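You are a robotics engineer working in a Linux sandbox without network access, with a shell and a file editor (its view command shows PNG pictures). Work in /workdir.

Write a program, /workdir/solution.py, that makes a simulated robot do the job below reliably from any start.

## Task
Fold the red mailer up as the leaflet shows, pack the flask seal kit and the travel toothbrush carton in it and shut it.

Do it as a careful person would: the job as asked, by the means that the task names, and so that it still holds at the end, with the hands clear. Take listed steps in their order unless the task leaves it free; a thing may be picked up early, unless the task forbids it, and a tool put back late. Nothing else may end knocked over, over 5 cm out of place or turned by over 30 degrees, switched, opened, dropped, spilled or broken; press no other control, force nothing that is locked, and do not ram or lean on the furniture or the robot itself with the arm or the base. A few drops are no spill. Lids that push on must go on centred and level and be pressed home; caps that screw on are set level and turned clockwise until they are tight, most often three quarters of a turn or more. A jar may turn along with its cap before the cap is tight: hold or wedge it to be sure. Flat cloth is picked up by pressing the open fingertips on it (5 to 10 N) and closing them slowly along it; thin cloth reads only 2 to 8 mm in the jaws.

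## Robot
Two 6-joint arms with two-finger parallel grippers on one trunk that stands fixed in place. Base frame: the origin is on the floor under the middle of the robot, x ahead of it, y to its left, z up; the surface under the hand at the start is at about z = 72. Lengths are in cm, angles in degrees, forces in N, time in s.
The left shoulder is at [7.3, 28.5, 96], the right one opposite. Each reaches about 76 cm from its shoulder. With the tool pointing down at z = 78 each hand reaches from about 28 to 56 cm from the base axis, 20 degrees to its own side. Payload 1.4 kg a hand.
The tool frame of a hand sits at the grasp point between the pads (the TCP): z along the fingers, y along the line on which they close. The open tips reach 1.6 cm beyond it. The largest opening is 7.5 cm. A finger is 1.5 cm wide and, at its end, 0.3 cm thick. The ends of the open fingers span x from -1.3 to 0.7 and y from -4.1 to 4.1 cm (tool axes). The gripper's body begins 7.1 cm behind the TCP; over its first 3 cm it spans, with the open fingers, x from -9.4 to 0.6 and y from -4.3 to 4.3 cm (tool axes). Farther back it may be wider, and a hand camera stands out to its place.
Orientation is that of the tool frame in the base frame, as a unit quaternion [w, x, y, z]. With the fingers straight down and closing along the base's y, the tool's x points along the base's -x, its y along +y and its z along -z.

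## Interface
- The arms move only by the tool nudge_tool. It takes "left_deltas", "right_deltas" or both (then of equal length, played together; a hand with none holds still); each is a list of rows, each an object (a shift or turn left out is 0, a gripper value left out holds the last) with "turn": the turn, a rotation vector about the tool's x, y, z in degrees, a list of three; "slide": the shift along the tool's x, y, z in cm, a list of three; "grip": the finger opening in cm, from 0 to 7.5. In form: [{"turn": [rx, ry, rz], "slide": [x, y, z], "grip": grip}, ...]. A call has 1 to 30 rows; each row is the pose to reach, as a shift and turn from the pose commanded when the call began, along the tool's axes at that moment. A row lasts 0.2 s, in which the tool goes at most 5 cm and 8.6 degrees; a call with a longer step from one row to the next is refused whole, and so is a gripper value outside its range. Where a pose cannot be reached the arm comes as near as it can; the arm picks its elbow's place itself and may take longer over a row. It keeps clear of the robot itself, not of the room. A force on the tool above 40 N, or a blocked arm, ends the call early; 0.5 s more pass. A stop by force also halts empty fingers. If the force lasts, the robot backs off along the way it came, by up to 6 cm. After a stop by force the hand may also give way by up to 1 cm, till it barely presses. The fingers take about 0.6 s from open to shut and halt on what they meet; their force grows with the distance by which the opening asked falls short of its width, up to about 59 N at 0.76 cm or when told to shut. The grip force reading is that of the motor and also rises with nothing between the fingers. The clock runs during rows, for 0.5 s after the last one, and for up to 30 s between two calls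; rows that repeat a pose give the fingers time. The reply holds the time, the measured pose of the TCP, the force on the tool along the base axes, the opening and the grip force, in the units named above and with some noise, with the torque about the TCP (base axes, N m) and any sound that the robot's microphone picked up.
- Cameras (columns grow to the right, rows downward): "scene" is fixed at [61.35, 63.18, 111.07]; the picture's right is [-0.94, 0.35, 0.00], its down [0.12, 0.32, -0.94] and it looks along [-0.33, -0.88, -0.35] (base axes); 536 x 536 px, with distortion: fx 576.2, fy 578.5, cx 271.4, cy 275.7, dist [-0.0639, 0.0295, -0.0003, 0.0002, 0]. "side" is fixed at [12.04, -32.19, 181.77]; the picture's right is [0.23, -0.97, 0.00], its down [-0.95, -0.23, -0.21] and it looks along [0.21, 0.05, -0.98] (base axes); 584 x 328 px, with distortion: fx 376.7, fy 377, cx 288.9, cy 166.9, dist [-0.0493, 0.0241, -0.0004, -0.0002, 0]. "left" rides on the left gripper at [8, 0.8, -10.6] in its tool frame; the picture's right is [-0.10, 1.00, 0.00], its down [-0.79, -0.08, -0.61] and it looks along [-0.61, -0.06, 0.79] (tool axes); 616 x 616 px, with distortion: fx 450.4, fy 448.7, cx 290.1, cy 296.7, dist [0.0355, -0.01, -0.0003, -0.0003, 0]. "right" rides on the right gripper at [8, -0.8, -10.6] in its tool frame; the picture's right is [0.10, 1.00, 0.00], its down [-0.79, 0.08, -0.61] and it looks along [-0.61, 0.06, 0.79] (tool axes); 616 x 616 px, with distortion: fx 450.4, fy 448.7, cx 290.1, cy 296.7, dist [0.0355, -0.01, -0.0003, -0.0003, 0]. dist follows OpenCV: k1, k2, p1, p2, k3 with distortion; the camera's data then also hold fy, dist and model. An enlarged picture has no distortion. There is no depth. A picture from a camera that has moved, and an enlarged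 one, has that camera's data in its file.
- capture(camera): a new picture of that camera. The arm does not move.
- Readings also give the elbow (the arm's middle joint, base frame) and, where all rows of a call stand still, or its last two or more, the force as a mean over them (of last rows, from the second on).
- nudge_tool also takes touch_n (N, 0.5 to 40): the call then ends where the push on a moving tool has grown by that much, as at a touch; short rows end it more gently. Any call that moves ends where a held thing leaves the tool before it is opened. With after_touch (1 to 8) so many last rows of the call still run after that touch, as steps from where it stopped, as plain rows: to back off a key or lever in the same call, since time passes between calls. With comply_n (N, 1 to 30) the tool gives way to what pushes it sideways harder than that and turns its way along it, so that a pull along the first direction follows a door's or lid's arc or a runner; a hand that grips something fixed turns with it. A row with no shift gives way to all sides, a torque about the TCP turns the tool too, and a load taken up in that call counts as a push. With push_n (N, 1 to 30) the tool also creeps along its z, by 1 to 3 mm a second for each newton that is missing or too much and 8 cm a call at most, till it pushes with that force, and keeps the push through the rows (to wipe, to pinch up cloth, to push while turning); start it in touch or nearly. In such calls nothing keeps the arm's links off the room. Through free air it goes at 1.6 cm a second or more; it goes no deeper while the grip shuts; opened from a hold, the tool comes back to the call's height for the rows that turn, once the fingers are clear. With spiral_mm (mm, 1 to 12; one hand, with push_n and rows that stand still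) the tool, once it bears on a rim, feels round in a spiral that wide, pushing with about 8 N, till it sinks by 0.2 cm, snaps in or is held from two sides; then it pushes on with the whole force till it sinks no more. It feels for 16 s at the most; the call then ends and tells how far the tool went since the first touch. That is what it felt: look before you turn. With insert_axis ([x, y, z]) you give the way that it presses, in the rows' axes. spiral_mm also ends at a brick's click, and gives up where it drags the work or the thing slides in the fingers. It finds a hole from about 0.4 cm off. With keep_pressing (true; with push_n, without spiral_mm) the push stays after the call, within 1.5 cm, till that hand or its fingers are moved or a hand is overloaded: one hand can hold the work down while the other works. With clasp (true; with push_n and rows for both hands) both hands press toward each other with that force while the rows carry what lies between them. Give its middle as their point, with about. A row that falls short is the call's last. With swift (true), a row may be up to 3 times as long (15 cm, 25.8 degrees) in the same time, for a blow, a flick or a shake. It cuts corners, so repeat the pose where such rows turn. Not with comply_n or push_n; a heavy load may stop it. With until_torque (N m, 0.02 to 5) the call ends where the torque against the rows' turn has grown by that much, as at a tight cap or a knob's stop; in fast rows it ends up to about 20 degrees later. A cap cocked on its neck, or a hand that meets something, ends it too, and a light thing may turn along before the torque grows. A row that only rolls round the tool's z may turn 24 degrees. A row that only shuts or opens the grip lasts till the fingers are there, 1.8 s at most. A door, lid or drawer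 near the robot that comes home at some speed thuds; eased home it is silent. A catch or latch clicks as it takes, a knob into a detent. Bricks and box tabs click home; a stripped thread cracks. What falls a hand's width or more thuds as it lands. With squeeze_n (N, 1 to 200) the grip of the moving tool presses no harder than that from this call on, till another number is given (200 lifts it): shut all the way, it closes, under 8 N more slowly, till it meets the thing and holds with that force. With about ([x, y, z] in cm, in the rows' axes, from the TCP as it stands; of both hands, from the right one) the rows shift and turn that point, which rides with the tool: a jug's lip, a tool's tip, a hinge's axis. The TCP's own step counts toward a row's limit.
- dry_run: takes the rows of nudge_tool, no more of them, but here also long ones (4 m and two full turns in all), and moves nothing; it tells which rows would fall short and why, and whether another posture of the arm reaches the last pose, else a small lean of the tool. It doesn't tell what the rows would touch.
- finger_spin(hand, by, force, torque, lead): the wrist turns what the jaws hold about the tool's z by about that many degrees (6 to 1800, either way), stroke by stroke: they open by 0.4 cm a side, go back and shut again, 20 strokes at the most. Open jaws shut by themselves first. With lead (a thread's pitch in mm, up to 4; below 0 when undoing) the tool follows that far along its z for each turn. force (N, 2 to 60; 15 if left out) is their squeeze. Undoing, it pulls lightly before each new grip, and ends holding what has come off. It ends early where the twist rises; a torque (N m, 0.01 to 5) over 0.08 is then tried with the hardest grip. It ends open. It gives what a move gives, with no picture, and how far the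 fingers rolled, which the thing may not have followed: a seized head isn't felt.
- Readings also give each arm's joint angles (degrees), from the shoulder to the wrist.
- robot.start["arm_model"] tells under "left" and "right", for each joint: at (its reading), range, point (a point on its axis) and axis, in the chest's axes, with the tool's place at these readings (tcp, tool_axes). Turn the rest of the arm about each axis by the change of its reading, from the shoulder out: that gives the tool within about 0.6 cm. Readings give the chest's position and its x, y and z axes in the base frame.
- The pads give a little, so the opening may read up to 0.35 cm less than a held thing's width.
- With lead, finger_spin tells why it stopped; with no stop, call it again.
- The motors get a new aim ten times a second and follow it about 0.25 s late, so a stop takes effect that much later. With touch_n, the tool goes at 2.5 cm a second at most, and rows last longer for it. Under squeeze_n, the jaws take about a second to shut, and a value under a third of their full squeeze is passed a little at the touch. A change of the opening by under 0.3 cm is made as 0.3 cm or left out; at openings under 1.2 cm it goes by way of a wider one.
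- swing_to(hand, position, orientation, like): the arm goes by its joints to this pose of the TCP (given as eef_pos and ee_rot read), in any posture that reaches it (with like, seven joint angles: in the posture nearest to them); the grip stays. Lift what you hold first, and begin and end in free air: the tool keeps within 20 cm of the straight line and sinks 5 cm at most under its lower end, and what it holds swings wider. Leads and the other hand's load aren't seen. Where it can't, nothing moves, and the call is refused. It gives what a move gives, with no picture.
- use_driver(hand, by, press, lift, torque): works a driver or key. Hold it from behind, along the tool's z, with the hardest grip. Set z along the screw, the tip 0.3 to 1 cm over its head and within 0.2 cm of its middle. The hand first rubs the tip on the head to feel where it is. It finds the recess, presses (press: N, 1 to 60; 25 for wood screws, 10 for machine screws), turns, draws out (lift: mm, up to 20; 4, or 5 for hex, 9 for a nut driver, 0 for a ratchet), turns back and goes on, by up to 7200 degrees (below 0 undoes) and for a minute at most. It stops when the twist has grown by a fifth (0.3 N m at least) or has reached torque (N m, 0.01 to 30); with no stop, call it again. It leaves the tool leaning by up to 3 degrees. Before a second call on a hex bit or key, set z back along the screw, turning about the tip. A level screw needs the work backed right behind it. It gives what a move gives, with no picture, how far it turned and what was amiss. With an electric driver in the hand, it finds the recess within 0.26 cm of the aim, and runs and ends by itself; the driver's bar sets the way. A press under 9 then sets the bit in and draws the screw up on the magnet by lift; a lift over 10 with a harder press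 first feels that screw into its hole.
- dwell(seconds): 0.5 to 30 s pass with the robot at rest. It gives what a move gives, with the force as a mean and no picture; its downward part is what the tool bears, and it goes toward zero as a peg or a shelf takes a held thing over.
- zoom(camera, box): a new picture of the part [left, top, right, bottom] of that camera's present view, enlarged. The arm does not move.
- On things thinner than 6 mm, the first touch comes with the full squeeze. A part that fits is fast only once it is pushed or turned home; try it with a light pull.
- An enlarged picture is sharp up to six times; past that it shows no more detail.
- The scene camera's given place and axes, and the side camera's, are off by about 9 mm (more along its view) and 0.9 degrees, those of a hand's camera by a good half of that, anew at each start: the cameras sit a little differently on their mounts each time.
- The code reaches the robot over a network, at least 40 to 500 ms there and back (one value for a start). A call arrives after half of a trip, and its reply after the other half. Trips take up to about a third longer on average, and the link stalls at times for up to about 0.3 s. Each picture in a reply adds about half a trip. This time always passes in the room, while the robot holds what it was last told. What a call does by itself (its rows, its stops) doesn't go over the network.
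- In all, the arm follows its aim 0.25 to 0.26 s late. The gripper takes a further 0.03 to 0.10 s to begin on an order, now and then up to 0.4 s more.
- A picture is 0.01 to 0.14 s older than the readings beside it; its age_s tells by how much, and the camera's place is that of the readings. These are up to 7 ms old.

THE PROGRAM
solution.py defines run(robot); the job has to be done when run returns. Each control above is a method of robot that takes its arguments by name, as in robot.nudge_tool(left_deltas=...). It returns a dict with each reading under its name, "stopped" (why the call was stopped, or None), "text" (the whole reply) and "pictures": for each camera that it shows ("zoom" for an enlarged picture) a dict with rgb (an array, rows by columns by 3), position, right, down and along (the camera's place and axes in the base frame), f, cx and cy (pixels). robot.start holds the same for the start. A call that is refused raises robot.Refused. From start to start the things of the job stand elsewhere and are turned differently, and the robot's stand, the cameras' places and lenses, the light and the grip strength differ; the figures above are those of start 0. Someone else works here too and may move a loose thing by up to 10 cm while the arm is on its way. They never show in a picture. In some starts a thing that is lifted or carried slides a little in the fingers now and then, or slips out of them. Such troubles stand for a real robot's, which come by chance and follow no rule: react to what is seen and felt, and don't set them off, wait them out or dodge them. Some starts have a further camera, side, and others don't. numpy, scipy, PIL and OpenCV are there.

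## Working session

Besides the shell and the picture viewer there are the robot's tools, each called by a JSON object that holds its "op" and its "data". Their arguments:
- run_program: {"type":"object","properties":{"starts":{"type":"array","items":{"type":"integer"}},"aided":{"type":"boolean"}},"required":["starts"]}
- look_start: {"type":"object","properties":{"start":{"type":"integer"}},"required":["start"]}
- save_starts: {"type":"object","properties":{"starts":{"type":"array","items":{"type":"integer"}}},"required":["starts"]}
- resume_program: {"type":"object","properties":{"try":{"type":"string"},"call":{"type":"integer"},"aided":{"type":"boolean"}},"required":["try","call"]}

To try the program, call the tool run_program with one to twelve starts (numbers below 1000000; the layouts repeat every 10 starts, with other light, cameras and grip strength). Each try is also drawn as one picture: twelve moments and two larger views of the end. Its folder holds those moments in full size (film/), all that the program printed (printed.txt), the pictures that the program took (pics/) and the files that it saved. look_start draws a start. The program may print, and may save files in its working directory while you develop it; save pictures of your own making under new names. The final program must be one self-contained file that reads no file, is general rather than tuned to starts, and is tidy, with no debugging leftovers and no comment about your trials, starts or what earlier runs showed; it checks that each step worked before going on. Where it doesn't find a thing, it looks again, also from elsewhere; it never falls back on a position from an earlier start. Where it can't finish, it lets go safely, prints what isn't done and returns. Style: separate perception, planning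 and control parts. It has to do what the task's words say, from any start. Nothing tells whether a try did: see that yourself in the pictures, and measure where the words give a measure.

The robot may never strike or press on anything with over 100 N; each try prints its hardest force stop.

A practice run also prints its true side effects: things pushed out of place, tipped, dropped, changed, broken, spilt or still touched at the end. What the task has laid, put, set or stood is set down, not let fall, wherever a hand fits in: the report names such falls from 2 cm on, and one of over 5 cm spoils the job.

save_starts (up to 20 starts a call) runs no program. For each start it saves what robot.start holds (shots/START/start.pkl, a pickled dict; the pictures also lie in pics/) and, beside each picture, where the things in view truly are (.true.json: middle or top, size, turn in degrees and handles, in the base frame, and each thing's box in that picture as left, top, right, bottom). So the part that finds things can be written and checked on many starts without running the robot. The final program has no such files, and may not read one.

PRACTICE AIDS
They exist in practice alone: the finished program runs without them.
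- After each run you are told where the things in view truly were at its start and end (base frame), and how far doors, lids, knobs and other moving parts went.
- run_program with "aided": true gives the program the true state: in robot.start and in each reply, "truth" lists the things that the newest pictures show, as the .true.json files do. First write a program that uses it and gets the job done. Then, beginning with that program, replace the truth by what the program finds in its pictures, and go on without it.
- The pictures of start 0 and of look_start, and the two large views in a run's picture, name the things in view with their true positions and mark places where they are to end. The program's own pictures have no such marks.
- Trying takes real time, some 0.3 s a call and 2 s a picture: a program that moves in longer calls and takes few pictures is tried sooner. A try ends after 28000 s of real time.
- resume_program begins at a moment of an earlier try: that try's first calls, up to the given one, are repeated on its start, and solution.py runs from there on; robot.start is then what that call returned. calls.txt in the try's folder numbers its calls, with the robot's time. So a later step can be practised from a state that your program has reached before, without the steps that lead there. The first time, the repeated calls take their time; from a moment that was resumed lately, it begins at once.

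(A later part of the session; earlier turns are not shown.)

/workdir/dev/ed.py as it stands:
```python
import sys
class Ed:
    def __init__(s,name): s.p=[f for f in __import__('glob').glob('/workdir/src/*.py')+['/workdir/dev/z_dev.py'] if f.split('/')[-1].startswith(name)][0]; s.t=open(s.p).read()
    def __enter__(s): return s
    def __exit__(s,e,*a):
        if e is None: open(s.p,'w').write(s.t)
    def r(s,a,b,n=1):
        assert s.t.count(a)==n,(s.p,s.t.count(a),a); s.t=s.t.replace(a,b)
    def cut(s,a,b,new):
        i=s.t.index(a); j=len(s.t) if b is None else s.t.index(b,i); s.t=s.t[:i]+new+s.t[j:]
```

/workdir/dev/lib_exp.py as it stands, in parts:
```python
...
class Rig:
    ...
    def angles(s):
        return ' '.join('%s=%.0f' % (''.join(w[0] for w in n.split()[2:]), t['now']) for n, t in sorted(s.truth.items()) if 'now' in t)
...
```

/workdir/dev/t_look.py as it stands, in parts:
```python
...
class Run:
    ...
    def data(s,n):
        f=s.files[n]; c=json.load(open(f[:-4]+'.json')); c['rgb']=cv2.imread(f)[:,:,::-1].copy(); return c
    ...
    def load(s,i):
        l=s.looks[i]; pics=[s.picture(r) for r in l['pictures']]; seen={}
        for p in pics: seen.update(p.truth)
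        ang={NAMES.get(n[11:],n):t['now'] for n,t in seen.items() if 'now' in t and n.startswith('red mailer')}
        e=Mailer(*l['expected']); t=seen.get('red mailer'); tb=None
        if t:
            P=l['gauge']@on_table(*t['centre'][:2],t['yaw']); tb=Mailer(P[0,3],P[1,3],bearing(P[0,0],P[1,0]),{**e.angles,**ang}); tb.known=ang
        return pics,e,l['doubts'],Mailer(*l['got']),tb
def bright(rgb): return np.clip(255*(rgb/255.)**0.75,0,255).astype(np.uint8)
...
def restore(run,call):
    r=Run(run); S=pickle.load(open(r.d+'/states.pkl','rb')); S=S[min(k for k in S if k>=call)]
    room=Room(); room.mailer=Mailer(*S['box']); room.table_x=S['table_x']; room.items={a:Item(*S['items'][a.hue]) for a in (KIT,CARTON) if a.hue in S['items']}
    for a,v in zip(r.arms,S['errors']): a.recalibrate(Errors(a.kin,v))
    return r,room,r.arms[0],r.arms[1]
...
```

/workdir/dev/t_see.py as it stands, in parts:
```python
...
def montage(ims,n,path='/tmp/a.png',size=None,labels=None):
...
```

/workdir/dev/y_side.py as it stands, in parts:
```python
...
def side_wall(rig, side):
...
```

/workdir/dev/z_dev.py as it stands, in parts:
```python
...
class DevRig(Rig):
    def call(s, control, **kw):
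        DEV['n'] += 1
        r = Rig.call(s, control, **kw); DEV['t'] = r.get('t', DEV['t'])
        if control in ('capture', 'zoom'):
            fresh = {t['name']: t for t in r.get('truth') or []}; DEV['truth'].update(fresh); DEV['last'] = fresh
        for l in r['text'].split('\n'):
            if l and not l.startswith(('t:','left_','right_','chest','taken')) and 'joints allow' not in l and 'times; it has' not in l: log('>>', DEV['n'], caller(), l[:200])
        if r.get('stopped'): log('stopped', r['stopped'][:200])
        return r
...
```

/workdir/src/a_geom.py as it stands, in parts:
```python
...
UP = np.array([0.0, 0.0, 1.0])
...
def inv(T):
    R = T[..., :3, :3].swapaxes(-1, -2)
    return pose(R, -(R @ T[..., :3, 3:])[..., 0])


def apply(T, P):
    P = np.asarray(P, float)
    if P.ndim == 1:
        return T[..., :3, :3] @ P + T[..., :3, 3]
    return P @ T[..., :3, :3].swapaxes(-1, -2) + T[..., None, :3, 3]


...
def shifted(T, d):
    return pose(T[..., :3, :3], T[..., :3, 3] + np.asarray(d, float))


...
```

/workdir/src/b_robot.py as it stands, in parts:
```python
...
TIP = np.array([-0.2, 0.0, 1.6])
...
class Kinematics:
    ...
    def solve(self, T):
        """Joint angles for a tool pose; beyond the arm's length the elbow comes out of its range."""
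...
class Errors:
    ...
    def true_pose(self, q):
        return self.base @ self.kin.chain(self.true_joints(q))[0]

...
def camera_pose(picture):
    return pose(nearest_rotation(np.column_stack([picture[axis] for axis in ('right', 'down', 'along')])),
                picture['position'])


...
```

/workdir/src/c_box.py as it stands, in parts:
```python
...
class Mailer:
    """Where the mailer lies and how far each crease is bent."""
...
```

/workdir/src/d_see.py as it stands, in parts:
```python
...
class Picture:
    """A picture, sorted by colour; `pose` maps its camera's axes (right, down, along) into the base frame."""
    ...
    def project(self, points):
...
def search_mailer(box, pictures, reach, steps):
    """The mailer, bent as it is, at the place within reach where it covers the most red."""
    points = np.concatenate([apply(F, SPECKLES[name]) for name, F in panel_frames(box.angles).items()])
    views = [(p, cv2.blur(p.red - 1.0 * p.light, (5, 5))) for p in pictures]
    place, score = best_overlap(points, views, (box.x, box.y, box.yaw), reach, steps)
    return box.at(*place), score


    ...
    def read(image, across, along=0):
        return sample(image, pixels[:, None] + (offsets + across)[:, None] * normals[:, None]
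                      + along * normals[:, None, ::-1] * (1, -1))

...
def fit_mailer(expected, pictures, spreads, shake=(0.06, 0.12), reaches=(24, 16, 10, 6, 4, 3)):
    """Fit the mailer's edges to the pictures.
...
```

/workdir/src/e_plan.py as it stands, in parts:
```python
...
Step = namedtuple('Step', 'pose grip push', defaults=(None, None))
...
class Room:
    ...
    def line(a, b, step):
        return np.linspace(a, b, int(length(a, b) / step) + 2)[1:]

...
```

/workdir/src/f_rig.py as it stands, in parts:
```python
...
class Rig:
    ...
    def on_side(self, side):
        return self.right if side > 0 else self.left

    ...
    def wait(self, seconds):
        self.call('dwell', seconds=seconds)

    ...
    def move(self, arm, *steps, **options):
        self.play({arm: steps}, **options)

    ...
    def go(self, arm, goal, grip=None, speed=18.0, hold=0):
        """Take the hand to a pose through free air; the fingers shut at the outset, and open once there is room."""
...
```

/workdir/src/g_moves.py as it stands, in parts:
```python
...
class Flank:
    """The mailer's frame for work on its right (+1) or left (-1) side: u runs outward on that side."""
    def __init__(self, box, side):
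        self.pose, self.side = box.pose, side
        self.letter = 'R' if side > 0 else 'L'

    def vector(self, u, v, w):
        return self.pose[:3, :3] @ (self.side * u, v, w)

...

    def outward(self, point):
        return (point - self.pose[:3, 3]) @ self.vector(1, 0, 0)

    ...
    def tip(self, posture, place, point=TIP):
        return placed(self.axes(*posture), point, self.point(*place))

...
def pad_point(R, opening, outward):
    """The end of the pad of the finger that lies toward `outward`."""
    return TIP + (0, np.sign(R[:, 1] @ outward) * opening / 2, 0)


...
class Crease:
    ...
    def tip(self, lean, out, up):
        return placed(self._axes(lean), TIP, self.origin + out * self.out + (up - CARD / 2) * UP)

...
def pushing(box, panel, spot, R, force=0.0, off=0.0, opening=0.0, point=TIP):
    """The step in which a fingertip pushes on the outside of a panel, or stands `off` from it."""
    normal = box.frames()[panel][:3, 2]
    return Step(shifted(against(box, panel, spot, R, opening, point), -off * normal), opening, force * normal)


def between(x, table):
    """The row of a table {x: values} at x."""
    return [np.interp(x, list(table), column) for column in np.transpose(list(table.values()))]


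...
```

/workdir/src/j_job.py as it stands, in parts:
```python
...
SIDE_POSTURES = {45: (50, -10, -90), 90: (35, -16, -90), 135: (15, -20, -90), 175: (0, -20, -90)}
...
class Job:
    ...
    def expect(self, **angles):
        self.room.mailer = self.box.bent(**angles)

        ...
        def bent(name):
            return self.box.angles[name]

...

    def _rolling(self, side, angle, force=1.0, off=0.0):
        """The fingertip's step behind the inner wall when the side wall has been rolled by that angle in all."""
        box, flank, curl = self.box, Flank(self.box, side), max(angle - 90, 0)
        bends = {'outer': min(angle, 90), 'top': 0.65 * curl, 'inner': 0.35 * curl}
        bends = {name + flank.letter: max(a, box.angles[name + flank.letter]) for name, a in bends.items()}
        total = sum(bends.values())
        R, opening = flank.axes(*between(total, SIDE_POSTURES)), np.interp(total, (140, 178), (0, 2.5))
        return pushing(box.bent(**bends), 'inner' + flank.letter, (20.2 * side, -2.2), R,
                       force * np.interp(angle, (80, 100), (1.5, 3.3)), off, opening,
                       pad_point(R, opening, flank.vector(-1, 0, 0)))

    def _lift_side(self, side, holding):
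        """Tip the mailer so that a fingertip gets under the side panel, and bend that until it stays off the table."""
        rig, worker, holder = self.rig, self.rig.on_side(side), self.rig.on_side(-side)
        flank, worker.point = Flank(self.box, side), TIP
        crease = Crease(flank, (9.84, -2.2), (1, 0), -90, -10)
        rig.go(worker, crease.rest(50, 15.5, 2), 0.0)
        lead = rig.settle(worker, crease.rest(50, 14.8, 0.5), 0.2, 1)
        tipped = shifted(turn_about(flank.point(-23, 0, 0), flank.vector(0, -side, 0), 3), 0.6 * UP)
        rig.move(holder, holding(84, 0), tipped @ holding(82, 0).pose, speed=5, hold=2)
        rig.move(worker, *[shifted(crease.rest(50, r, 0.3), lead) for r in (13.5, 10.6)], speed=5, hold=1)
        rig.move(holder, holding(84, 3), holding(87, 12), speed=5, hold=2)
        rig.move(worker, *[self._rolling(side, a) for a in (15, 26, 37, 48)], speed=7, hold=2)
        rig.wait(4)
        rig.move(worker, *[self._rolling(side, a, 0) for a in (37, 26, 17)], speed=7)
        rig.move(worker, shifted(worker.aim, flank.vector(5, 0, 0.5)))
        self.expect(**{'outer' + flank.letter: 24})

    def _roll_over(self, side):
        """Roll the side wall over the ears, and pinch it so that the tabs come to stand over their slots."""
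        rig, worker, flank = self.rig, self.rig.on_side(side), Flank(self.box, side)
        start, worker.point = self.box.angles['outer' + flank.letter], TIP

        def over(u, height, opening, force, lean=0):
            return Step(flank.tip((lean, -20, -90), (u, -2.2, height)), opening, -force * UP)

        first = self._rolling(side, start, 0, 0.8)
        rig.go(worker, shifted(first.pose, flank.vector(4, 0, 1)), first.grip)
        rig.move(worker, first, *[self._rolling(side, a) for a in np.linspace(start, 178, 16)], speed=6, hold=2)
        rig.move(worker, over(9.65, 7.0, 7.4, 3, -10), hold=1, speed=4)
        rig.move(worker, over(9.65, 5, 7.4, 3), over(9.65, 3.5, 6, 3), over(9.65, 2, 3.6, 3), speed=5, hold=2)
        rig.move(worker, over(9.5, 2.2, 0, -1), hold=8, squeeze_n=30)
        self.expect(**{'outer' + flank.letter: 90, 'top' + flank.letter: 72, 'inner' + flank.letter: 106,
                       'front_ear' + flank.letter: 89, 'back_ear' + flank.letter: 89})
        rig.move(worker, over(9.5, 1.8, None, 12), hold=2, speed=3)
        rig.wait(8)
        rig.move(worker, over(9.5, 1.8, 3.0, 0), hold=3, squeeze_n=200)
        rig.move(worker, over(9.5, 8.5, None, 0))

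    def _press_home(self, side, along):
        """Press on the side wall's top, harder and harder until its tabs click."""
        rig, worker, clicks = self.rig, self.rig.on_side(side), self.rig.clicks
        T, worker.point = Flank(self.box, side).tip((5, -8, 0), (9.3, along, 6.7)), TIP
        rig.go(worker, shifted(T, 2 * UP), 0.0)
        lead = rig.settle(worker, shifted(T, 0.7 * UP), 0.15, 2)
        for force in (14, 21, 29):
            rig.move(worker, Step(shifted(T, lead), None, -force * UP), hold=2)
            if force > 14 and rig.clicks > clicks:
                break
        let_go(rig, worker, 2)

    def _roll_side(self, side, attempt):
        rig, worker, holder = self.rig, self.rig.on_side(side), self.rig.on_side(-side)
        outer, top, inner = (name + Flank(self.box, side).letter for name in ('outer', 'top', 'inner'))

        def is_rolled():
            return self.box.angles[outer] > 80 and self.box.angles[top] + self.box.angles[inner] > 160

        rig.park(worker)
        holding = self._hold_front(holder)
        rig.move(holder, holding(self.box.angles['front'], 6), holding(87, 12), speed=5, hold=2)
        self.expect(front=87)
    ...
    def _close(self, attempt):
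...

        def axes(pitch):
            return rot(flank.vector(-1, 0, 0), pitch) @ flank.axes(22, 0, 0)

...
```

```bash
cd /workdir; dev/lg 70
```

```text
--- 070_start4
== _roll_side [-1] 0 call 284 t 0
      289 r at [4.6, -6.4, 3.6] aim [4.6, -6.3, 3.6] F [1, -1, 0] o 3.8
      290 r at [4.6, -6.3, 3.6] aim [4.6, -6.3, 3.6] F [1, -1, 1] o 0.26
          true (-0.1 0.0 -0)  back=66 beL=83 beR=82 front=71 feL=89 feR=86
      292 r at [4.7, -5.5, 3.6] aim [4.6, -5.4, 3.8] F [1, -3, 12] o 0.26
          true (-0.1 0.0 -0)  front=87
      295 l at [-24.6, -2.3, 0.7] aim [-24.6, -2.2, 0.8] F [0, 0, 1] o 0.0
      296 r at [5.0, -5.9, 5.2] aim [4.8, -5.7, 5.3] F [-2, 3, -1] o 0.26
          true (0.1 -0.3 -0) tilt7 front=76 oR=2
      298 l at [-21.2, -1.8, 0.4] aim [-20.4, -2.2, 0.6] F [-3, 1, 0] o 0.0
          true (0.9 -0.2 -1) tilt6 oL=2
      300 r at [5.5, -5.8, 3.6] aim [4.6, -5.4, 3.8] F [4, -2, 15] o 0.26
          true (0.9 -0.3 -1)  front=88 iL=3 oL=5 tL=3
      302 l at [-17.2, -2.1, 7.3] aim [-17.4, -2.2, 7.3] F [-2, 2, -2] o 0.0
          true (0.9 -0.3 -1)  iL=8 oL=35 tL=9
      305 l at [-20.6, -2.2, 0.4] aim [-20.6, -2.2, 0.5] F [0, -2, 2] o 0.0
          true (0.9 -0.3 -1)  iL=1 oL=17 tL=1
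      307 l at [-25.6, -2.2, 0.9] aim [-25.6, -2.2, 1.0] F [5, -5, 3] o 0.0
          true (0.9 -0.3 -1)  
#310 _roll_side box 40.9 -1.2 -90 err(0.2 -0.1 0)  
      312 l at [-11.4, 5.9, 11.6] aim [-11.5, 6.1, 11.9] F [-2, 4, -2] o 0.0
          true (-0.2 0.1 -0) tilt2 back=91 front=90 wL=6
      314 l at [-16.5, 9.5, 12.1] aim [-16.5, 9.4, 12.2] F [-2, 6, -3] o 0.0
          true (-0.2 0.1 -0)  back=87 front=88 wL=1
      318 l at [-6.9, -2.2, 7.2] aim [-7.1, -2.2, 7.2] F [-2, -1, 4] o 2.47
          true (-0.2 0.1 -0)  back=85 beL=89 iL=9 oL=88 tL=82
      320 l at [-8.8, -2.2, 6.8] aim [-9.6, -2.2, 7.0] F [-1, -1, 1] o 7.38
          true (-0.2 0.1 -0)  iL=12 oL=85 tL=92
      322 l at [-9.1, -2.2, 1.7] aim [-9.6, -2.2, 2.0] F [1, 0, 3] o 3.6
          true (-0.2 0.1 -0)  iL=60 oL=89 tL=96
      324 l at [-9.7, -2.4, 1.9] aim [-9.5, -2.2, 2.2] F [-1, 1, -2] o 0.86
          true (-0.2 0.1 -0)  iL=111 tL=69
      326 l at [-9.8, -2.5, 1.8] aim [-9.5, -2.2, 1.8] F [-2, 0, 15] o 0.86
          true (-0.2 0.1 -0)  
      329 l at [-9.4, -2.3, 1.3] aim [-9.5, -2.2, 1.8] F [-1, -1, 0] o 2.96
          true (-0.3 0.1 -0)  iL=96 tL=71
      331 l at [-9.4, -2.2, 8.5] aim [-9.5, -2.2, 8.5] F [-2, -2, -2] o 2.96
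          true (-0.3 0.1 -0)  beL=83 iL=65 oL=52 tL=51
#334 _roll_side box 40.9 -0.8 -90 err(-0.0 -0.1 1)  
TROUBLE the side wall has sprung open logged:2162 _roll_side:1949
#340  box 40.6 -1.1 -91 err(0.0 0.0 0)  front=85/85 back=84/84 beL=88/83 oL=53/52 tL=38/51 iL=52/65
== _roll_side [-1] 1 call 340 t 898.8
      343 r at [4.6, -5.4, 3.7] aim [4.6, -5.5, 3.8] F [1, 0, 0] o 3.77
      344 r at [4.6, -5.3, 3.7] aim [4.6, -5.5, 3.8] F [1, -1, 1] o 0.26
          true (-0.0 0.2 -0)  front=85 oR=0
      346 r at [4.8, -5.4, 3.4] aim [4.6, -5.3, 3.9] F [0, -2, 10] o 0.26
          true (-0.0 0.2 -0)  
      349 l at [-11.5, 5.4, 11.8] aim [-11.5, 5.8, 11.9] F [-1, 4, -3] o 0.0
          true (-0.0 0.2 -0) tilt4 back=92 beL=88 front=90 oL=50 wL=3
      351 l at [-16.6, 9.3, 12.2] aim [-16.6, 9.1, 12.3] F [4, -7, 2] o 0.0
          true (-0.0 0.2 -0)  back=87 beL=83 front=86 wL=1
      354 l at [-7.9, -2.5, 7.0] aim [-7.2, -2.2, 5.9] F [1, 1, 11] o 2.41
          true (-0.0 0.2 -0)  beL=88 iL=67 oL=53
      356 l at [-9.8, -2.8, 6.3] aim [-9.6, -2.2, 7.0] F [-5, -4, 1] o 7.36
          true (-0.0 0.2 -0)  beL=83 oL=43
      358 l at [-11.4, -3.1, 3.4] aim [-9.6, -2.2, 2.0] F [-3, -5, 17] o 3.85
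          true (-0.0 0.2 -0)  feL=76 iL=21 oL=7 tL=116
      360 l at [-11.2, -3.1, 3.5] aim [-9.5, -2.2, 2.2] F [-3, -4, 8] o 3.61
          true (0.1 0.2 -0)  iL=-3 tL=138
      362 l at [-11.3, -3.1, 3.4] aim [-9.5, -2.2, 1.8] F [-3, -4, 27] o 3.39
          true (0.1 0.1 -1)  iL=-10 oL=4 tL=144
      365 l at [-11.0, -2.9, 3.4] aim [-9.5, -2.2, 1.8] F [-2, -4, 13] o 3.26
          true (0.2 -0.0 -1)  front=89 iL=-12 tL=149
>> 367 _roll_over stopped in row 2 (left hand): the held thing left the tool; the commanded pose is now the measured one
stopped stopped in row 2 (left hand): the held thing left the tool; the commanded pose is now the measured one
      368 r at [4.7, -5.6, 3.4] aim [4.6, -5.3, 3.9] F [0, -2, 8] o 0.26
          true (0.1 0.1 -1)  back=83 beL=88 feL=90 iL=26 oL=14 tL=115
      370 l at [-9.3, -2.1, 8.7] aim [-9.5, -2.2, 8.5] F [1, 0, -1] o 2.86
          true (0.1 0.1 -1)  beL=83 iL=19 oL=20 tL=90
      371 l at [-9.3, -2.1, 8.7] aim [-9.5, -2.2, 8.5] F [1, 0, -1] o 2.86
          true (0.1 0.1 -1)  
#375 _roll_side box 40.7 -1.0 -91 err(-0.1 -0.0 0)  
TROUBLE the side wall has sprung open logged:2162 _roll_side:1949
#382  box 40.0 -1.5 -92 err(0.0 -0.0 0)  front=83/83 back=82/82 oL=21/20 tL=54/89 iL=58/19
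== _roll_side [-1] 2 call 382 t 980.9
      385 r at [4.7, -5.7, 3.7] aim [4.6, -5.6, 3.8] F [2, -1, 0] o 3.8
      386 r at [4.6, -5.5, 3.7] aim [4.6, -5.6, 3.8] F [0, 1, 0] o 0.26
          true (-0.0 0.1 -0)  front=83
      388 r at [4.8, -5.5, 3.5] aim [4.6, -5.3, 3.8] F [1, -2, 10] o 0.26
          true (-0.0 0.1 -0)  front=86
      391 l at [-11.5, 5.6, 11.8] aim [-11.5, 5.8, 11.9] F [-2, 4, -2] o 0.0
          true (-0.0 0.1 -0) tilt2 back=91 front=89 lid=2 wL=7
      393 l at [-16.6, 9.0, 12.1] aim [-16.6, 9.1, 12.3] F [4, -6, 1] o 0.0
          true (-0.0 0.1 -0)  back=87 front=86 wL=1
      396 l at [-11.2, -2.6, 7.0] aim [-7.4, -2.2, 5.5] F [-3, 0, 16] o 2.52
          true (-0.0 0.1 -0)  beL=109 feL=109 iL=21 oL=39 tL=99
      398 l at [-13.1, -2.7, 7.9] aim [-9.7, -2.2, 7.0] F [-7, -2, 8] o 7.37
          true (-0.0 0.1 -0)  beL=126 feL=124 oL=41
      400 l at [-11.5, -2.6, 6.4] aim [-9.7, -2.2, 2.0] F [-7, -8, 35] o 3.48
          true (0.1 0.1 -0)  iL=11 tL=109
      402 l at [-10.1, -2.4, 6.6] aim [-9.5, -2.2, 2.2] F [-5, -6, 25] o 0.0
          true (0.1 0.1 -0)  beL=114 feL=115 oL=36 tL=111
>> 404 _roll_over stops so far: 1, the hardest at 42 N
>> 404 _roll_over stopped in row 6 (left hand): the force on the tool passed its limit at 42 N (the readings are from after the stop); the commanded pose is now the measured one
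stopped stopped in row 6 (left hand): the force on the tool passed its limit at 42 N (the readings are from after the stop); the commanded pose is now the measured one
TROUBLE the move ended early: stopped in row 6 (left hand): the force on the tool passed its limit at 42 N (the readings are from after the stop); the commanded pose is now the measured one _roll_over:1910 move:1030 play
>> 405  stops so far: 1, the hardest at 42 N
>> 406  stops so far: 1, the hardest at 42 N
>> 407  stops so far: 1, the hardest at 42 N
>> 408  stops so far: 1, the hardest at 42 N
>> 409  stops so far: 1, the hardest at 42 N
>> 410  stops so far: 1, the hardest at 42 N
>> 412  stops so far: 1, the hardest at 42 N
>> 413  stops so far: 1, the hardest at 42 N
#414  box 40.5 -1.4 -92 err(0.1 -0.0 0) BAD front=86/86 back=84/85 oL=54/26 tL=67/90 iL=83/16
>> 415  stops so far: 1, the hardest at 42 N
>> 417  stops so far: 1, the hardest at 42 N
#418  box 40.5 -1.4 -93 err(0.0 0.0 0)  front=85/86 oL=28/26 tL=55/90 iL=55/16
== _roll_side [-1] 3 call 418 t 1060.2
>> 419 _roll_side stops so far: 1, the hardest at 42 N
>> 420 _hold_front stops so far: 1, the hardest at 42 N
>> 421 _hold_front stops so far: 1, the hardest at 42 N
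      421 r at [4.6, -5.6, 3.7] aim [4.6, -5.5, 3.8] F [-1, 2, -1] o 3.8
>> 422 _hold_front stops so far: 1, the hardest at 42 N
      422 r at [4.5, -5.4, 3.7] aim [4.6, -5.5, 3.8] F [0, 0, 0] o 0.26
          true (-0.0 0.1 -0)  back=84 beL=83 feL=89 oL=26
>> 424 _roll_side stops so far: 1, the hardest at 42 N
      424 r at [4.7, -5.5, 3.5] aim [4.6, -5.4, 3.8] F [1, -2, 11] o 0.26
          true (-0.0 -0.0 -0)  
>> 426 _right_back_wall stops so far: 1, the hardest at 42 N
>> 427 _right_back_wall stops so far: 1, the hardest at 42 N
      427 l at [-11.5, 5.7, 11.8] aim [-11.6, 5.7, 11.9] F [-1, 4, -2] o 0.0
          true (-0.0 -0.0 -0) tilt2 back=91 front=89 iL=16 oL=22 tL=89 wL=6
>> 429 _right_back_wall stops so far: 1, the hardest at 42 N
      429 l at [-16.6, 9.3, 12.2] aim [-16.6, 9.1, 12.3] F [2, -3, 1] o 0.0
          true (-0.0 -0.0 -0)  back=87 front=87 wL=1
>> 431 _roll_over stops so far: 1, the hardest at 42 N
>> 432 _roll_over stops so far: 1, the hardest at 42 N
      432 l at [-10.6, -2.5, 7.1] aim [-7.3, -2.2, 5.7] F [-4, 0, 15] o 2.44
          true (-0.0 -0.0 -0)  beL=112 feL=112 iL=22 oL=39 tL=99
>> 434 _roll_over stops so far: 1, the hardest at 42 N
      434 l at [-12.5, -2.6, 8.0] aim [-9.6, -2.2, 7.0] F [-8, -1, 9] o 7.33
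          true (-0.0 -0.0 -0)  beL=136 feL=133 oL=43
>> 436 _roll_over stops so far: 1, the hardest at 42 N
      436 l at [-10.9, -2.6, 6.6] aim [-9.6, -2.2, 2.0] F [-7, -10, 35] o 3.56
          true (-0.0 -0.0 -0)  beL=140 feL=137
>> 438 _roll_over stops so far: 1, the hardest at 42 N
      438 l at [-9.3, -2.3, 6.8] aim [-9.5, -2.2, 2.2] F [-6, -8, 25] o 0.0
          true (0.1 -0.0 -0)  feL=139 iL=19 tL=102
>> 440 _roll_over stops so far: 2, the hardest at 47 N
>> 440 _roll_over stopped in row 7 (left hand): the force on the tool passed its limit at 47 N (the readings are from after the stop); the commanded pose is now the measured one
stopped stopped in row 7 (left hand): the force on the tool passed its limit at 47 N (the readings are from after the stop); the commanded pose is now the measured one
TROUBLE the move ended early: stopped in row 7 (left hand): the force on the tool passed its limit at 47 N (the readings are from after the stop); the commanded pose is now the measured one _roll_over:1910 move:1030 play
>> 441  stops so far: 2, the hardest at 47 N
>> 442  stops so far: 2, the hardest at 47 N
>> 443  stops so far: 2, the hardest at 47 N
>> 444  stops so far: 2, the hardest at 47 N
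>> 445  stops so far: 2, the hardest at 47 N
>> 446  stops so far: 2, the hardest at 47 N
>> 448  stops so far: 2, the hardest at 47 N
>> 449  stops so far: 2, the hardest at 47 N
#450  box 40.6 -1.4 -92 err(0.0 0.0 0) BAD front=87/86 back=84/85 oL=77/26 tL=27/90 iL=30/16
>> 451  stops so far: 2, the hardest at 47 N
>> 453  stops so far: 2, the hardest at 47 N
#454  box 40.7 -1.4 -92 err(0.0 0.1 0)  front=86/86 oL=27/26 tL=56/90 iL=52/16
FAILED rolling the side walls over the move ended early: stopped in row 7 (left hand): the force on the tool passed its limit at 47 N (the readings are from after the stop); the commanded pose is now the measured one run
```

```bash
cd /workdir; cat > /tmp/v.py <<'E'
exec(open('/workdir/dev/t_look.py').read())
r=Run('63.4'); S=pickle.load(open(r.d+'/states.pkl','rb')); S=S[min(S)]
import json
t=[x for x in json.load(open('/workdir/shots/4/pics/000_side.true.json'))] if os.path.exists('/workdir/shots/4/pics/000_side.true.json') else []
for x in t:
    if isinstance(x,dict) and 'mailer' in x['name']: print({k:v for k,v in x.items() if k!='box'})
ns=sorted(r.files)[:24]
ims=[bright(r.data(n)['rgb']) for n in ns]
montage(ims,8,size=(200,200),labels=ns)
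E
python3 /tmp/v.py | cut -c1-250 | head -24
```

```text
(no output)
```

View /tmp/a.png

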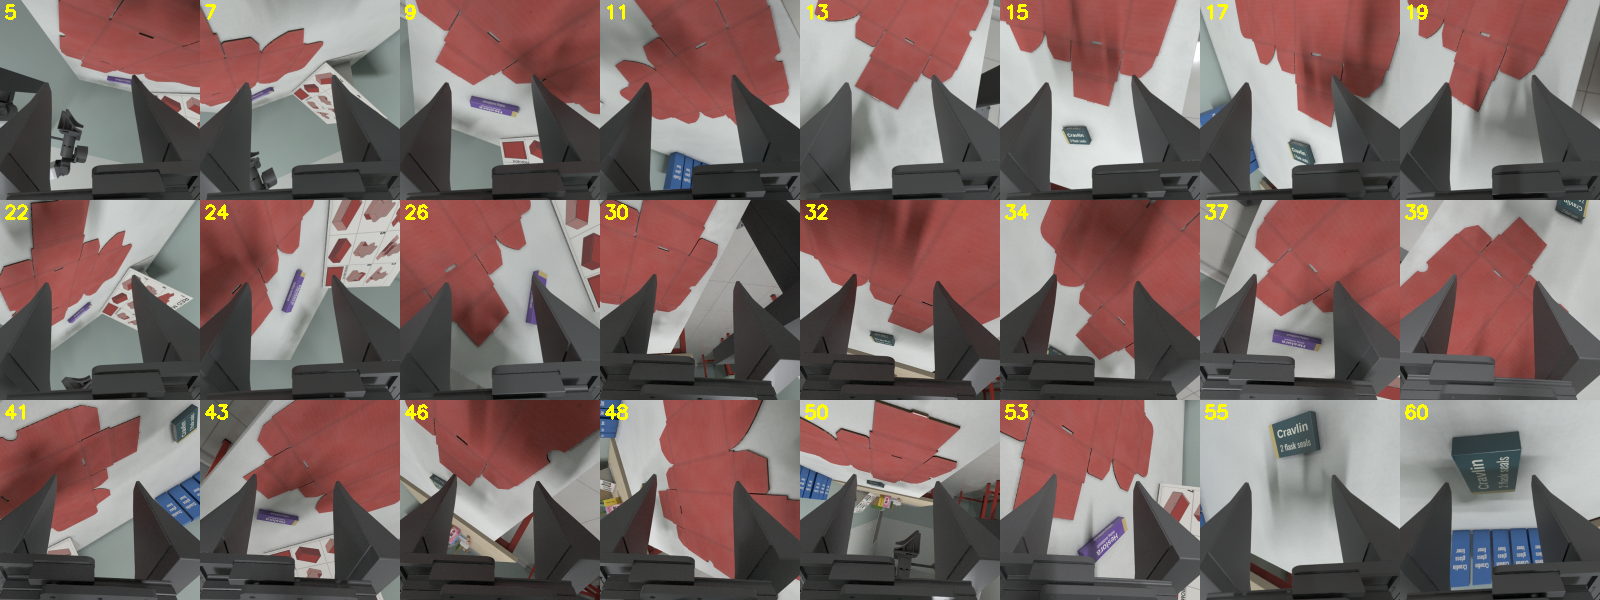

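```bash
cd /workdir; cat > /tmp/v.py <<'E'
exec(open('/workdir/dev/t_look.py').read())
r,room,L,R=restore('63.4',0)
box=Mailer(46.4,6.1,-102)
ims=[]
for n in (15,19,26,37):
    d=r.data(n); cam='left' if n<28 else 'right'
    for a in r.arms: a.opening=7.5
    class P: pass
    arm=L if cam=='left' else R
    raw=camera_pose(d)@inv(arm.mount); arm.pose=arm.errors.true_pose(arm.kin.solve(raw))
    p=Picture(d,r.arms,cam)
    b,_=search_mailer(box,[p],(3,3,8),(.5,.5,1)); b,_=fit_mailer(b,[p],dict(place=1,yaw=2))
    best=None
    for s in (1,-1):
        u,v=np.meshgrid(np.arange(7,24.5,0.025)*s,np.arange(-2.5,2.5,0.025))
        px=p.project(apply(b.pose,np.stack([u,v,0*u+0.26],-1).reshape(-1,3))).reshape(*u.shape,2).astype(np.float32)
        im=cv2.remap(bright(d['rgb']),px[...,0],px[...,1],cv2.INTER_CUBIC)
        sc=((im[...,0]>im[...,1]*1.3).mean())
        if best is None or sc>best[0]: best=(sc,im)
    im=best[1]
    for uu in (9.0,9.5,9.84,22.97,23.2,23.5): x=int((uu-7)/0.025); cv2.line(im,(x,0),(x,30),(0,255,0),1); cv2.line(im,(x,170),(x,200),(0,255,0),1)
    ims.append(im)
montage(ims,2)
E
python3 /tmp/v.py
```

```text
(no output)
```

View /tmp/a.png

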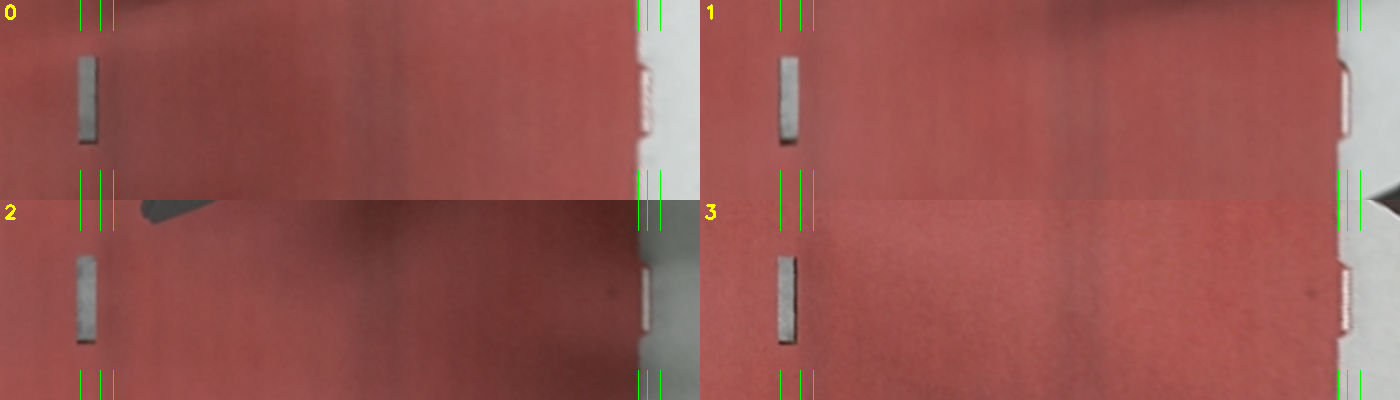

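```bash
cd /workdir; cat > /tmp/e.py <<'E'
exec(open('dev/ed.py').read())
with Ed('j') as e:
    e.cut("    def _rolling(","    def _lift_side",'''    def _rolling(self, side, angle, force=1.0, off=0.0):
        """The fingertip's step behind the inner wall when a straight side panel has been rolled by that angle."""
        flank, curl = Flank(self.box, side), max(angle - 90, 0)
        outer, top, inner = flank.side_wall
        R, opening = flank.axes(*between(angle, SIDE_POSTURES)), np.interp(angle, (140, 178), (0, 2.5))
        return pushing(self.box.bent(**{outer: min(angle, 90), top: 0.65 * curl, inner: 0.35 * curl}), inner,
                       (20.2 * side, -2.2), R, force * np.interp(angle, (80, 100), (1.5, 3.3)), off, opening,
                       pad_point(R, opening, flank.vector(-1, 0, 0)))

    def _raising(self, side, angle, force=1.0, off=0.0):
        """The step of the open jaws round a curled side panel whose outer wall has been raised by that angle."""
        flank = Flank(self.box, side)
        lean, opening = between(angle, {25: (52, 7.4), 55: (45, 7.4), 90: (24, 5.8)})
        R, outer = flank.axes(lean, -18, -90), flank.side_wall[0]
        return pushing(self.box.bent(**{outer: angle}), outer, (14.6 * side, -2.2), R, 3 * force, off, opening,
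                       pad_point(R, opening, flank.vector(1, 0, 0)))

''')
    e.cut("    def _roll_over(","    def _press_home",'''    def _roll_over(self, side):
        """Roll the side wall over the ears, then pinch it and stroke it down, which draws the tab into its slot."""
        rig, worker, flank = self.rig, self.rig.on_side(side), Flank(self.box, side)
        outer, top, inner = flank.side_wall
        start, curled = self.box.angles[outer], self.box.angles[top] + self.box.angles[inner] > 50
        lead, end = (self._raising, 90) if curled else (self._rolling, 178)

        def over(u, height, opening, force, lean=0):
            return Step(flank.tip((lean, -20, -90), (u, -2.2, height)), opening, -force * UP)

        first, worker.point, clicks = lead(side, start, 0, 0.8), TIP, rig.clicks
        rig.go(worker, shifted(first.pose, flank.vector(4, 0, 2)), first.grip)
        rig.move(worker, first, *[lead(side, a) for a in np.linspace(start, end, 16)], speed=6, hold=2)
        if curled:
            rig.move(worker, over(8.2, 4.8, 5.2, 3), speed=5, hold=1)
        else:
            rig.move(worker, over(9.65, 7.0, 7.4, 3, -10), hold=1, speed=4)
            rig.move(worker, over(9.65, 5, 7.4, 3), speed=5, hold=1)
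        rig.wait(20)
        rig.move(worker, over(9.3, 3.5, 5.4, 3), over(9.5, 2.2, 3.3, 3), speed=5, hold=1)
        self.expect(**{outer: 90, top: 75, inner: 103, 'front_ear' + flank.letter: 89, 'back_ear' + flank.letter: 89})
        for _ in range(3):
            rig.move(worker, over(9.5, 3.2, 0, 0), hold=7, squeeze_n=20)
            rig.move(worker, over(9.5, 2.8, None, 18), over(9.5, 2.2, None, 26), hold=1, speed=3)
            rig.move(worker, over(9.5, 1.8, worker.opening + 0.7, 0), hold=3, squeeze_n=200)
            if rig.clicks > clicks:
                break
        rig.move(worker, over(9.5, 2.5, 3.0, 0), hold=2)
        rig.move(worker, over(9.5, 8.5, None, 0))

''')
    e.r("outer, top, inner = (name + Flank(self.box, side).letter for name in ('outer', 'top', 'inner'))","outer, top, inner = Flank(self.box, side).side_wall")
    e.r("self.expect(**{'outer' + flank.letter: 24})","self.expect(**{flank.side_wall[0]: 23})")
    e.r("for a in (15, 26, 37, 48)]","for a in (15, 28, 41, 54)]")
with Ed('g') as e:
    e.r("""        self.letter = 'R' if side > 0 else 'L'
""","""        self.letter = 'R' if side > 0 else 'L'
        self.side_wall = [name + self.letter for name in ('outer', 'top', 'inner')]
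""")
    e.cut("    def outward(self","    def axes","")
with Ed('z') as e:
    e.r("and 'times; it has' not in l","and 'times; it has' not in l and 'stops so far' not in l and not l.startswith('stopped in')")
E
python3 /tmp/e.py; dev/mk "RESUME=('069_start4',284,4); LAST=9; VERBOSE=('_roll_side',); SPY='side'; ACTIONS=12"
```

```text
(no output)
```

{"op": "resume_program", "data": {"try": "069_start4", "call": 284, "aided": true}}

```text
start 4: the program ran to its end; ended at 1214 s after 194 calls; force stops 3, the hardest at 43 N; side effects: none; picture: runs/071_start4/film.png
truly, at the start (base frame, cm): red mailer middle [45.6, 6.1, 72.1], turned -102.0 degrees; flask seal kit middle [56.2, 40.2, 72.9], turned -168.0 degrees; red mailer inside top [46.0, 6.0, 72.3], turned -102.0 degrees; travel toothbrush carton middle [52.6, -21.5, 72.9], turned -156.0 degrees; red mailer right inner wall middle [41.3, -13.3, 72.1], turned to -0.0 degrees (shut 90.0, open 0.0); red mailer right wall top middle [42.0, -10.0, 72.1], turned to -0.0 degrees (shut 90.0, open 0.0); red mailer left inner wall middle [49.9, 25.5, 72.1], turned to -0.0 degrees (shut 90.0, open 0.0)
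truly, at the end (base frame, cm): red mailer middle [39.2, -0.5, 72.1], turned -88.0 degrees; flask seal kit middle [41.3, 42.1, 72.9], turned -179.0 degrees; red mailer inside top [39.6, -0.4, 72.3], turned -88.0 degrees; travel toothbrush carton middle [41.8, -41.4, 72.9], turned 180.0 degrees; red mailer left lid wing middle [46.0, 10.8, 83.3], turned to 1.3 degrees (shut 90.0, open 0.0); red mailer right lid wing middle [46.7, -11.2, 83.2], turned to 0.0 degrees (shut 90.0, open 0.0); red mailer tuck flap middle [47.7, -0.2, 90.9], turned to 1.0 degrees (shut 90.0, open 0.0); red mailer left inner wall middle [38.8, 15.1, 77.3], turned to -10.4 degrees (shut 90.0, open 0.0); red mailer left front ear middle [35.6, 9.0, 75.4], turned to 88.6 degrees (shut 90.0, open 0.0); red mailer right front ear middle [36.1, -10.5, 75.4], turned to 77.8 degrees (shut 90.0, open 0.0); red mailer lid middle [46.4, -0.2, 83.3], turned to 0.5 degrees (shut 90.0, open 0.0); red mailer left back ear middle [42.4, 9.4, 75.5], turned to 82.9 degrees (shut 90.0, open 0.0); red mailer right back ear middle [43.0, -10.2, 75.5], turned to 81.6 degrees (shut 90.0, open 0.0); red mailer left wall top middle [38.8, 15.4, 73.9], turned to 91.2 degrees (shut 90.0, open 0.0); red mailer left outer wall middle [38.8, 12.5, 72.9], turned to 13.1 degrees (shut 90.0, open 0.0); red mailer front wall middle [33.6, -0.6, 75.2], turned to 82.1 degrees (shut 90.0, open 0.0)
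truly, parts that move: red mailer right inner wall turns from 90 (shut) to 0 (open) degrees: -0 at the start, -0 to -0 on the way, -0 at the end; red mailer right wall top turns from 90 (shut) to 0 (open) degrees: -0 at the start, -0 to -0 on the way, -0 at the end; red mailer left inner wall turns from 90 (shut) to 0 (open) degrees: -0 at the start, -33 to 10.2 on the way, -10.4 at the end; red mailer left lid wing turns from 90 (shut) to 0 (open) degrees: 0 at the start, 0 to 5.5 on the way, 1.3 at the end; red mailer left back ear turns from 90 (shut) to 0 (open) degrees: 82.9 at the start, 82.8 to 90.6 on the way, 82.9 at the end; red mailer left front ear turns from 90 (shut) to 0 (open) degrees: 88.7 at the start, 57 to 91.2 on the way, 88.6 at the end; red mailer left wall top turns from 90 (shut) to 0 (open) degrees: -0 at the start, -0 to 157.4 on the way, 91.2 at the end; red mailer left outer wall turns from 90 (shut) to 0 (open) degrees: 0.1 at the start, -0.2 to 90.4 on the way, 13.1 at the end
```

```bash
cd /workdir; dev/lg 71 | sed 's/^ *//; s/aim \[[^]]*\] //' | awk '/^true/{printf "   %s",$0; next}{printf "\n%s",$0}' | cut -c1-190
```

```text
--- 071_start4
== _roll_side [-1] 0 call 284 t 0
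289 r at [4.6, -6.4, 3.6] F [1, -1, 1] o 3.8
290 r at [4.5, -6.3, 3.7] F [1, 0, 1] o 0.26   true (-0.1 0.1 -0)  back=66 beL=83 beR=82 front=71 feL=89 feR=86
292 r at [4.7, -5.5, 3.6] F [0, -1, 12] o 0.26   true (-0.1 0.0 -0)  front=86
295 l at [-24.6, -2.4, 0.6] F [-2, 1, 0] o 0.0
296 l at [-24.6, -2.3, 0.6] F [-1, 0, -1] o 0.0
297 r at [5.0, -6.0, 5.1] F [-2, 3, -2] o 0.26   true (0.2 -0.4 -0) tilt6 front=77
299 l at [-21.2, -1.5, 0.5] F [-2, 2, 0] o 0.0   true (1.2 -0.2 -1) tilt5 oL=2
301 r at [5.7, -5.9, 3.6] F [4, -2, 16] o 0.26   true (1.2 -0.3 -1)  front=88 iL=2 oL=4 tL=3
303 l at [-16.3, -2.2, 8.3] F [-2, 4, -3] o 0.0   true (1.2 -0.3 -1)  iL=8 oL=41 tL=8
306 l at [-20.6, -2.3, 0.4] F [1, 0, 3] o 0.0   true (1.2 -0.3 -1)  iL=1 oL=20 tL=1
308 l at [-25.6, -2.1, 1.0] F [2, -2, 0] o 0.0   true (1.2 -0.3 -1)  
#311 _roll_side box 40.9 -1.5 -91 err(0.2 -0.1 -0)  
313 l at [-11.5, 5.8, 11.7] F [-1, 2, -2] o 0.0   true (-0.3 0.1 0) tilt3 back=91 front=91 wL=6
315 l at [-16.5, 9.4, 12.0] F [2, -1, 0] o 0.0   true (-0.3 0.1 0)  back=87 front=88 wL=1
319 l at [-6.9, -2.2, 7.2] F [-1, -1, 3] o 2.47   true (-0.3 0.1 0)  back=85 beL=89 iL=10 oL=87 tL=82
321 l at [-10.1, -2.6, 6.3] F [1, 4, 1] o 7.38   true (-0.3 0.1 0)  beL=83 iL=2 oL=53 tL=48
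323 l at [-10.7, -3.0, 4.2] F [1, 1, 1] o 7.38   true (-0.3 0.1 0)  oL=48 tL=45
326 l at [-11.5, -3.0, 4.5] F [-2, -6, 23] o 3.45   true (-0.3 0.2 0)  feL=86 iL=-4 oL=63
stopped stopped in row 9 (left hand): the held thing left the tool; the commanded pose is now the measured one
329 r at [4.1, -5.4, 3.6] F [3, -1, 18] o 0.27   true (-0.5 0.3 -1) tilt1 beL=90 feL=90 iL=-8 oL=90 tL=15
331 l at [-10.2, -2.8, 5.4] F [-2, -7, 19] o 0.59   true (-0.5 0.3 -1)  
332 l at [-10.2, -2.8, 5.4] F [-2, -7, 19] o 0.59   true (-0.5 0.3 -1)  
stopped stopped in row 10 (left hand): the force on the tool passed its limit at 42 N (the readings are from after the stop); the commanded pose is now the measured one
TROUBLE the move ended early: stopped in row 10 (left hand): the force on the tool passed its limit at 42 N (the readings are from after the stop); the commanded pose is now the measured one
#344  box 41.2 -0.9 -91 err(0.1 -0.0 0) BAD front=87/88 back=83/84 oL=53/51 tL=14/39 iL=24/0
#348  box 41.2 -0.9 -91 err(0.0 0.0 0)  front=88/88 oL=52/51 tL=16/39 iL=23/0
== _roll_side [-1] 1 call 348 t 927.9
351 r at [4.5, -5.5, 3.7] F [-2, 4, -2] o 3.8
352 r at [4.7, -5.3, 3.7] F [1, -2, 0] o 3.8
353 r at [4.7, -5.2, 3.7] F [0, -1, 0] o 0.26   true (-0.0 0.1 -0)  beL=83 oL=50
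355 r at [4.7, -5.5, 3.6] F [0, 2, 9] o 0.26   true (-0.0 0.1 -0)  
358 l at [-11.5, 5.7, 11.9] F [-1, 4, -1] o 0.0   true (-0.0 -0.0 -0) tilt4 back=90 beL=86 front=90 iL=0 oL=49 tL=39
360 l at [-16.6, 9.2, 12.2] F [4, -4, -1] o 0.0   true (-0.0 0.1 -0)  back=87 beL=83 front=87
363 l at [-7.1, -2.4, 7.0] F [-2, -1, 3] o 2.51   true (-0.0 0.1 -0)  back=85 beL=88 iL=8 oL=80 tL=93
365 l at [-10.0, -2.7, 6.2] F [-2, -1, 0] o 7.38   true (-0.0 0.1 -0)  beL=83 iL=2 oL=52 tL=47
367 l at [-10.5, -3.0, 4.2] F [2, 1, 0] o 7.38   true (-0.0 0.1 -0)  oL=48
370 l at [-11.2, -2.8, 4.6] F [-2, -5, 22] o 3.42   true (0.1 0.1 -1)  feL=85 iL=-3 oL=62 tL=46
372 l at [-10.0, -2.7, 5.4] F [-1, -5, 12] o 1.3   true (0.1 0.1 -1)  beL=89 feL=89 iL=-5 oL=85 tL=21
stopped stopped in row 11 (left hand): the force on the tool passed its limit at 43 N (the readings are from after the stop); the commanded pose is now the measured one
TROUBLE the move ended early: stopped in row 11 (left hand): the force on the tool passed its limit at 43 N (the readings are from after the stop); the commanded pose is now the measured one
#384  box 41.3 -0.8 -90 err(0.1 -0.0 1)  front=87/86 back=83/84 oL=54/51 tL=14/40 iL=25/0
== _roll_side [-1] 2 call 384 t 1012.7
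387 r at [4.5, -5.2, 3.9] F [-1, 4, 0] o 3.77
388 r at [4.8, -5.7, 3.6] F [-1, 1, -1] o 3.77
389 r at [4.8, -5.7, 3.8] F [0, 1, -1] o 0.26   true (-0.1 -0.2 -1)  beL=83 oL=51
391 r at [5.0, -5.7, 3.5] F [0, -1, 12] o 0.26   true (0.0 -0.3 -1)  back=83
394 l at [-11.5, 5.6, 11.9] F [-1, 4, -2] o 0.0   true (0.0 -0.3 -1) tilt4 back=90 beL=86 front=91 iL=0 oL=49 tL=40
396 l at [-16.7, 9.1, 12.2] F [3, -8, 3] o 0.0   true (0.0 -0.3 -1)  back=87 beL=83 front=87
399 l at [-7.1, -2.3, 7.0] F [-3, -2, 3] o 2.54   true (0.0 -0.3 -1)  back=85 beL=88 iL=8 oL=79 tL=94
401 l at [-9.9, -2.6, 6.3] F [0, 1, 0] o 7.44   true (0.0 -0.3 -1)  beL=83 iL=1 oL=53 tL=47
403 l at [-10.5, -3.0, 4.3] F [-1, -1, 0] o 7.44   true (0.0 -0.3 -1)  oL=48
406 l at [-11.1, -3.0, 4.5] F [-3, -5, 25] o 3.47   true (0.0 -0.2 -2)  feL=85 iL=-4 oL=62
408 l at [-10.0, -2.8, 5.4] F [-1, -3, 11] o 1.36   true (0.0 -0.2 -2)  beL=88 feL=88 oL=83 tL=25
stopped stopped in row 11 (left hand): the force on the tool passed its limit at 43 N (the readings are from after the stop); the commanded pose is now the measured one
TROUBLE the move ended early: stopped in row 11 (left hand): the force on the tool passed its limit at 43 N (the readings are from after the stop); the commanded pose is now the measured one
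#420  box 41.1 -0.8 -90 err(0.0 -0.0 0)  front=87/87 back=83/84 oL=53/51 tL=14/40 iL=25/0
== _roll_side [-1] 3 call 420 t 1098.4
423 r at [4.6, -5.5, 3.9] F [0, 0, 0] o 3.8
424 r at [4.4, -5.2, 3.9] F [0, 0, 1] o 0.26   true (-0.0 0.1 -0)  back=83 beL=83 oL=51
426 r at [4.6, -5.3, 3.6] F [0, -1, 13] o 0.26   true (-0.0 0.1 -0)  
429 l at [-11.5, 5.7, 12.0] F [-2, 6, -2] o 0.0   true (-0.0 0.1 -0) tilt5 back=90 beL=86 front=92 iL=0 oL=49 tL=40
431 l at [-16.6, 9.1, 12.2] F [4, -7, 2] o 0.0   true (-0.0 0.1 -0)  back=87 beL=83 front=87
434 l at [-7.0, -2.4, 7.0] F [-3, -4, 3] o 2.51   true (-0.0 0.1 -0)  back=85 beL=88 iL=8 oL=78 tL=94
436 l at [-9.9, -2.5, 6.3] F [0, 2, -1] o 7.36   true (-0.0 0.1 -0)  beL=83 iL=2 oL=53 tL=48
438 l at [-11.4, -2.8, 4.5] F [-1, 2, 1] o 7.37   true (-0.0 0.1 -0)  oL=34 tL=60
441 l at [-11.8, -2.8, 4.0] F [-3, -5, 19] o 4.13   true (-0.0 0.2 -0)  feL=76 iL=-33 oL=29 tL=149
443 l at [-11.8, -2.8, 4.0] F [-2, -2, 6] o 4.22   true (-0.0 0.2 -0)  iL=-26 tL=143
445 l at [-13.0, -2.8, 1.6] F [-2, 1, 26] o 4.17   true (-0.0 0.1 -0)  feL=57 iL=-31 oL=-0 tL=156
447 l at [-12.5, -2.5, 1.0] F [-3, 1, 0] o 5.04   true (-0.0 0.1 -0)  feL=68 iL=-26
stopped stopped in row 3 (left hand): the held thing left the tool; the commanded pose is now the measured one
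450 r at [4.6, -5.4, 3.6] F [-3, 4, 10] o 0.26   true (-0.2 0.1 -0)  back=80 feL=90 iL=-10 oL=12 tL=97
452 l at [-9.6, -2.2, 3.5] F [-3, -3, 3] o 0.25   true (-0.2 0.1 -0)  tL=93
453 l at [-9.6, -2.2, 3.5] F [-3, -3, 3] o 0.25   true (-0.2 0.1 -0)  
455 l at [-10.0, -2.4, 1.5] F [-3, 0, 24] o 0.29   true (-0.1 0.0 -0)  front=89
457 l at [-9.5, -2.5, 1.1] F [0, 1, -2] o 0.95   true (-0.2 0.0 -0)  front=87
459 l at [-9.7, -2.6, 2.0] F [2, 3, -9] o 0.25   true (-0.4 -0.1 1) tilt2 oR=2
461 l at [-10.1, -3.4, 1.0] F [0, 1, 22] o 0.26   true (-0.3 -0.5 1)  front=89
463 l at [-9.5, -2.9, 1.1] F [0, -1, -1] o 0.9   true (-0.3 -0.6 1)  
465 l at [-9.1, -2.5, 2.4] F [0, 0, -2] o 3.0   true (-0.3 -0.5 1)  
467 l at [-9.2, -2.3, 8.6] F [1, 2, -3] o 3.0   true (-0.3 -0.5 1)  
#471 _roll_side box 40.4 -0.3 -89 err(-0.1 -0.2 1)  
TROUBLE the side wall has sprung open logged:2175 _roll_side:1962
#478  box 39.8 -0.9 -89 err(-0.0 -0.0 0)  front=83/82 back=79/79 oL=17/13 tL=-0/91 iL=-3/-10
FAILED rolling the side walls over the side wall has sprung open run:2199 roll_sides:1974 until:2178 until:1649
```

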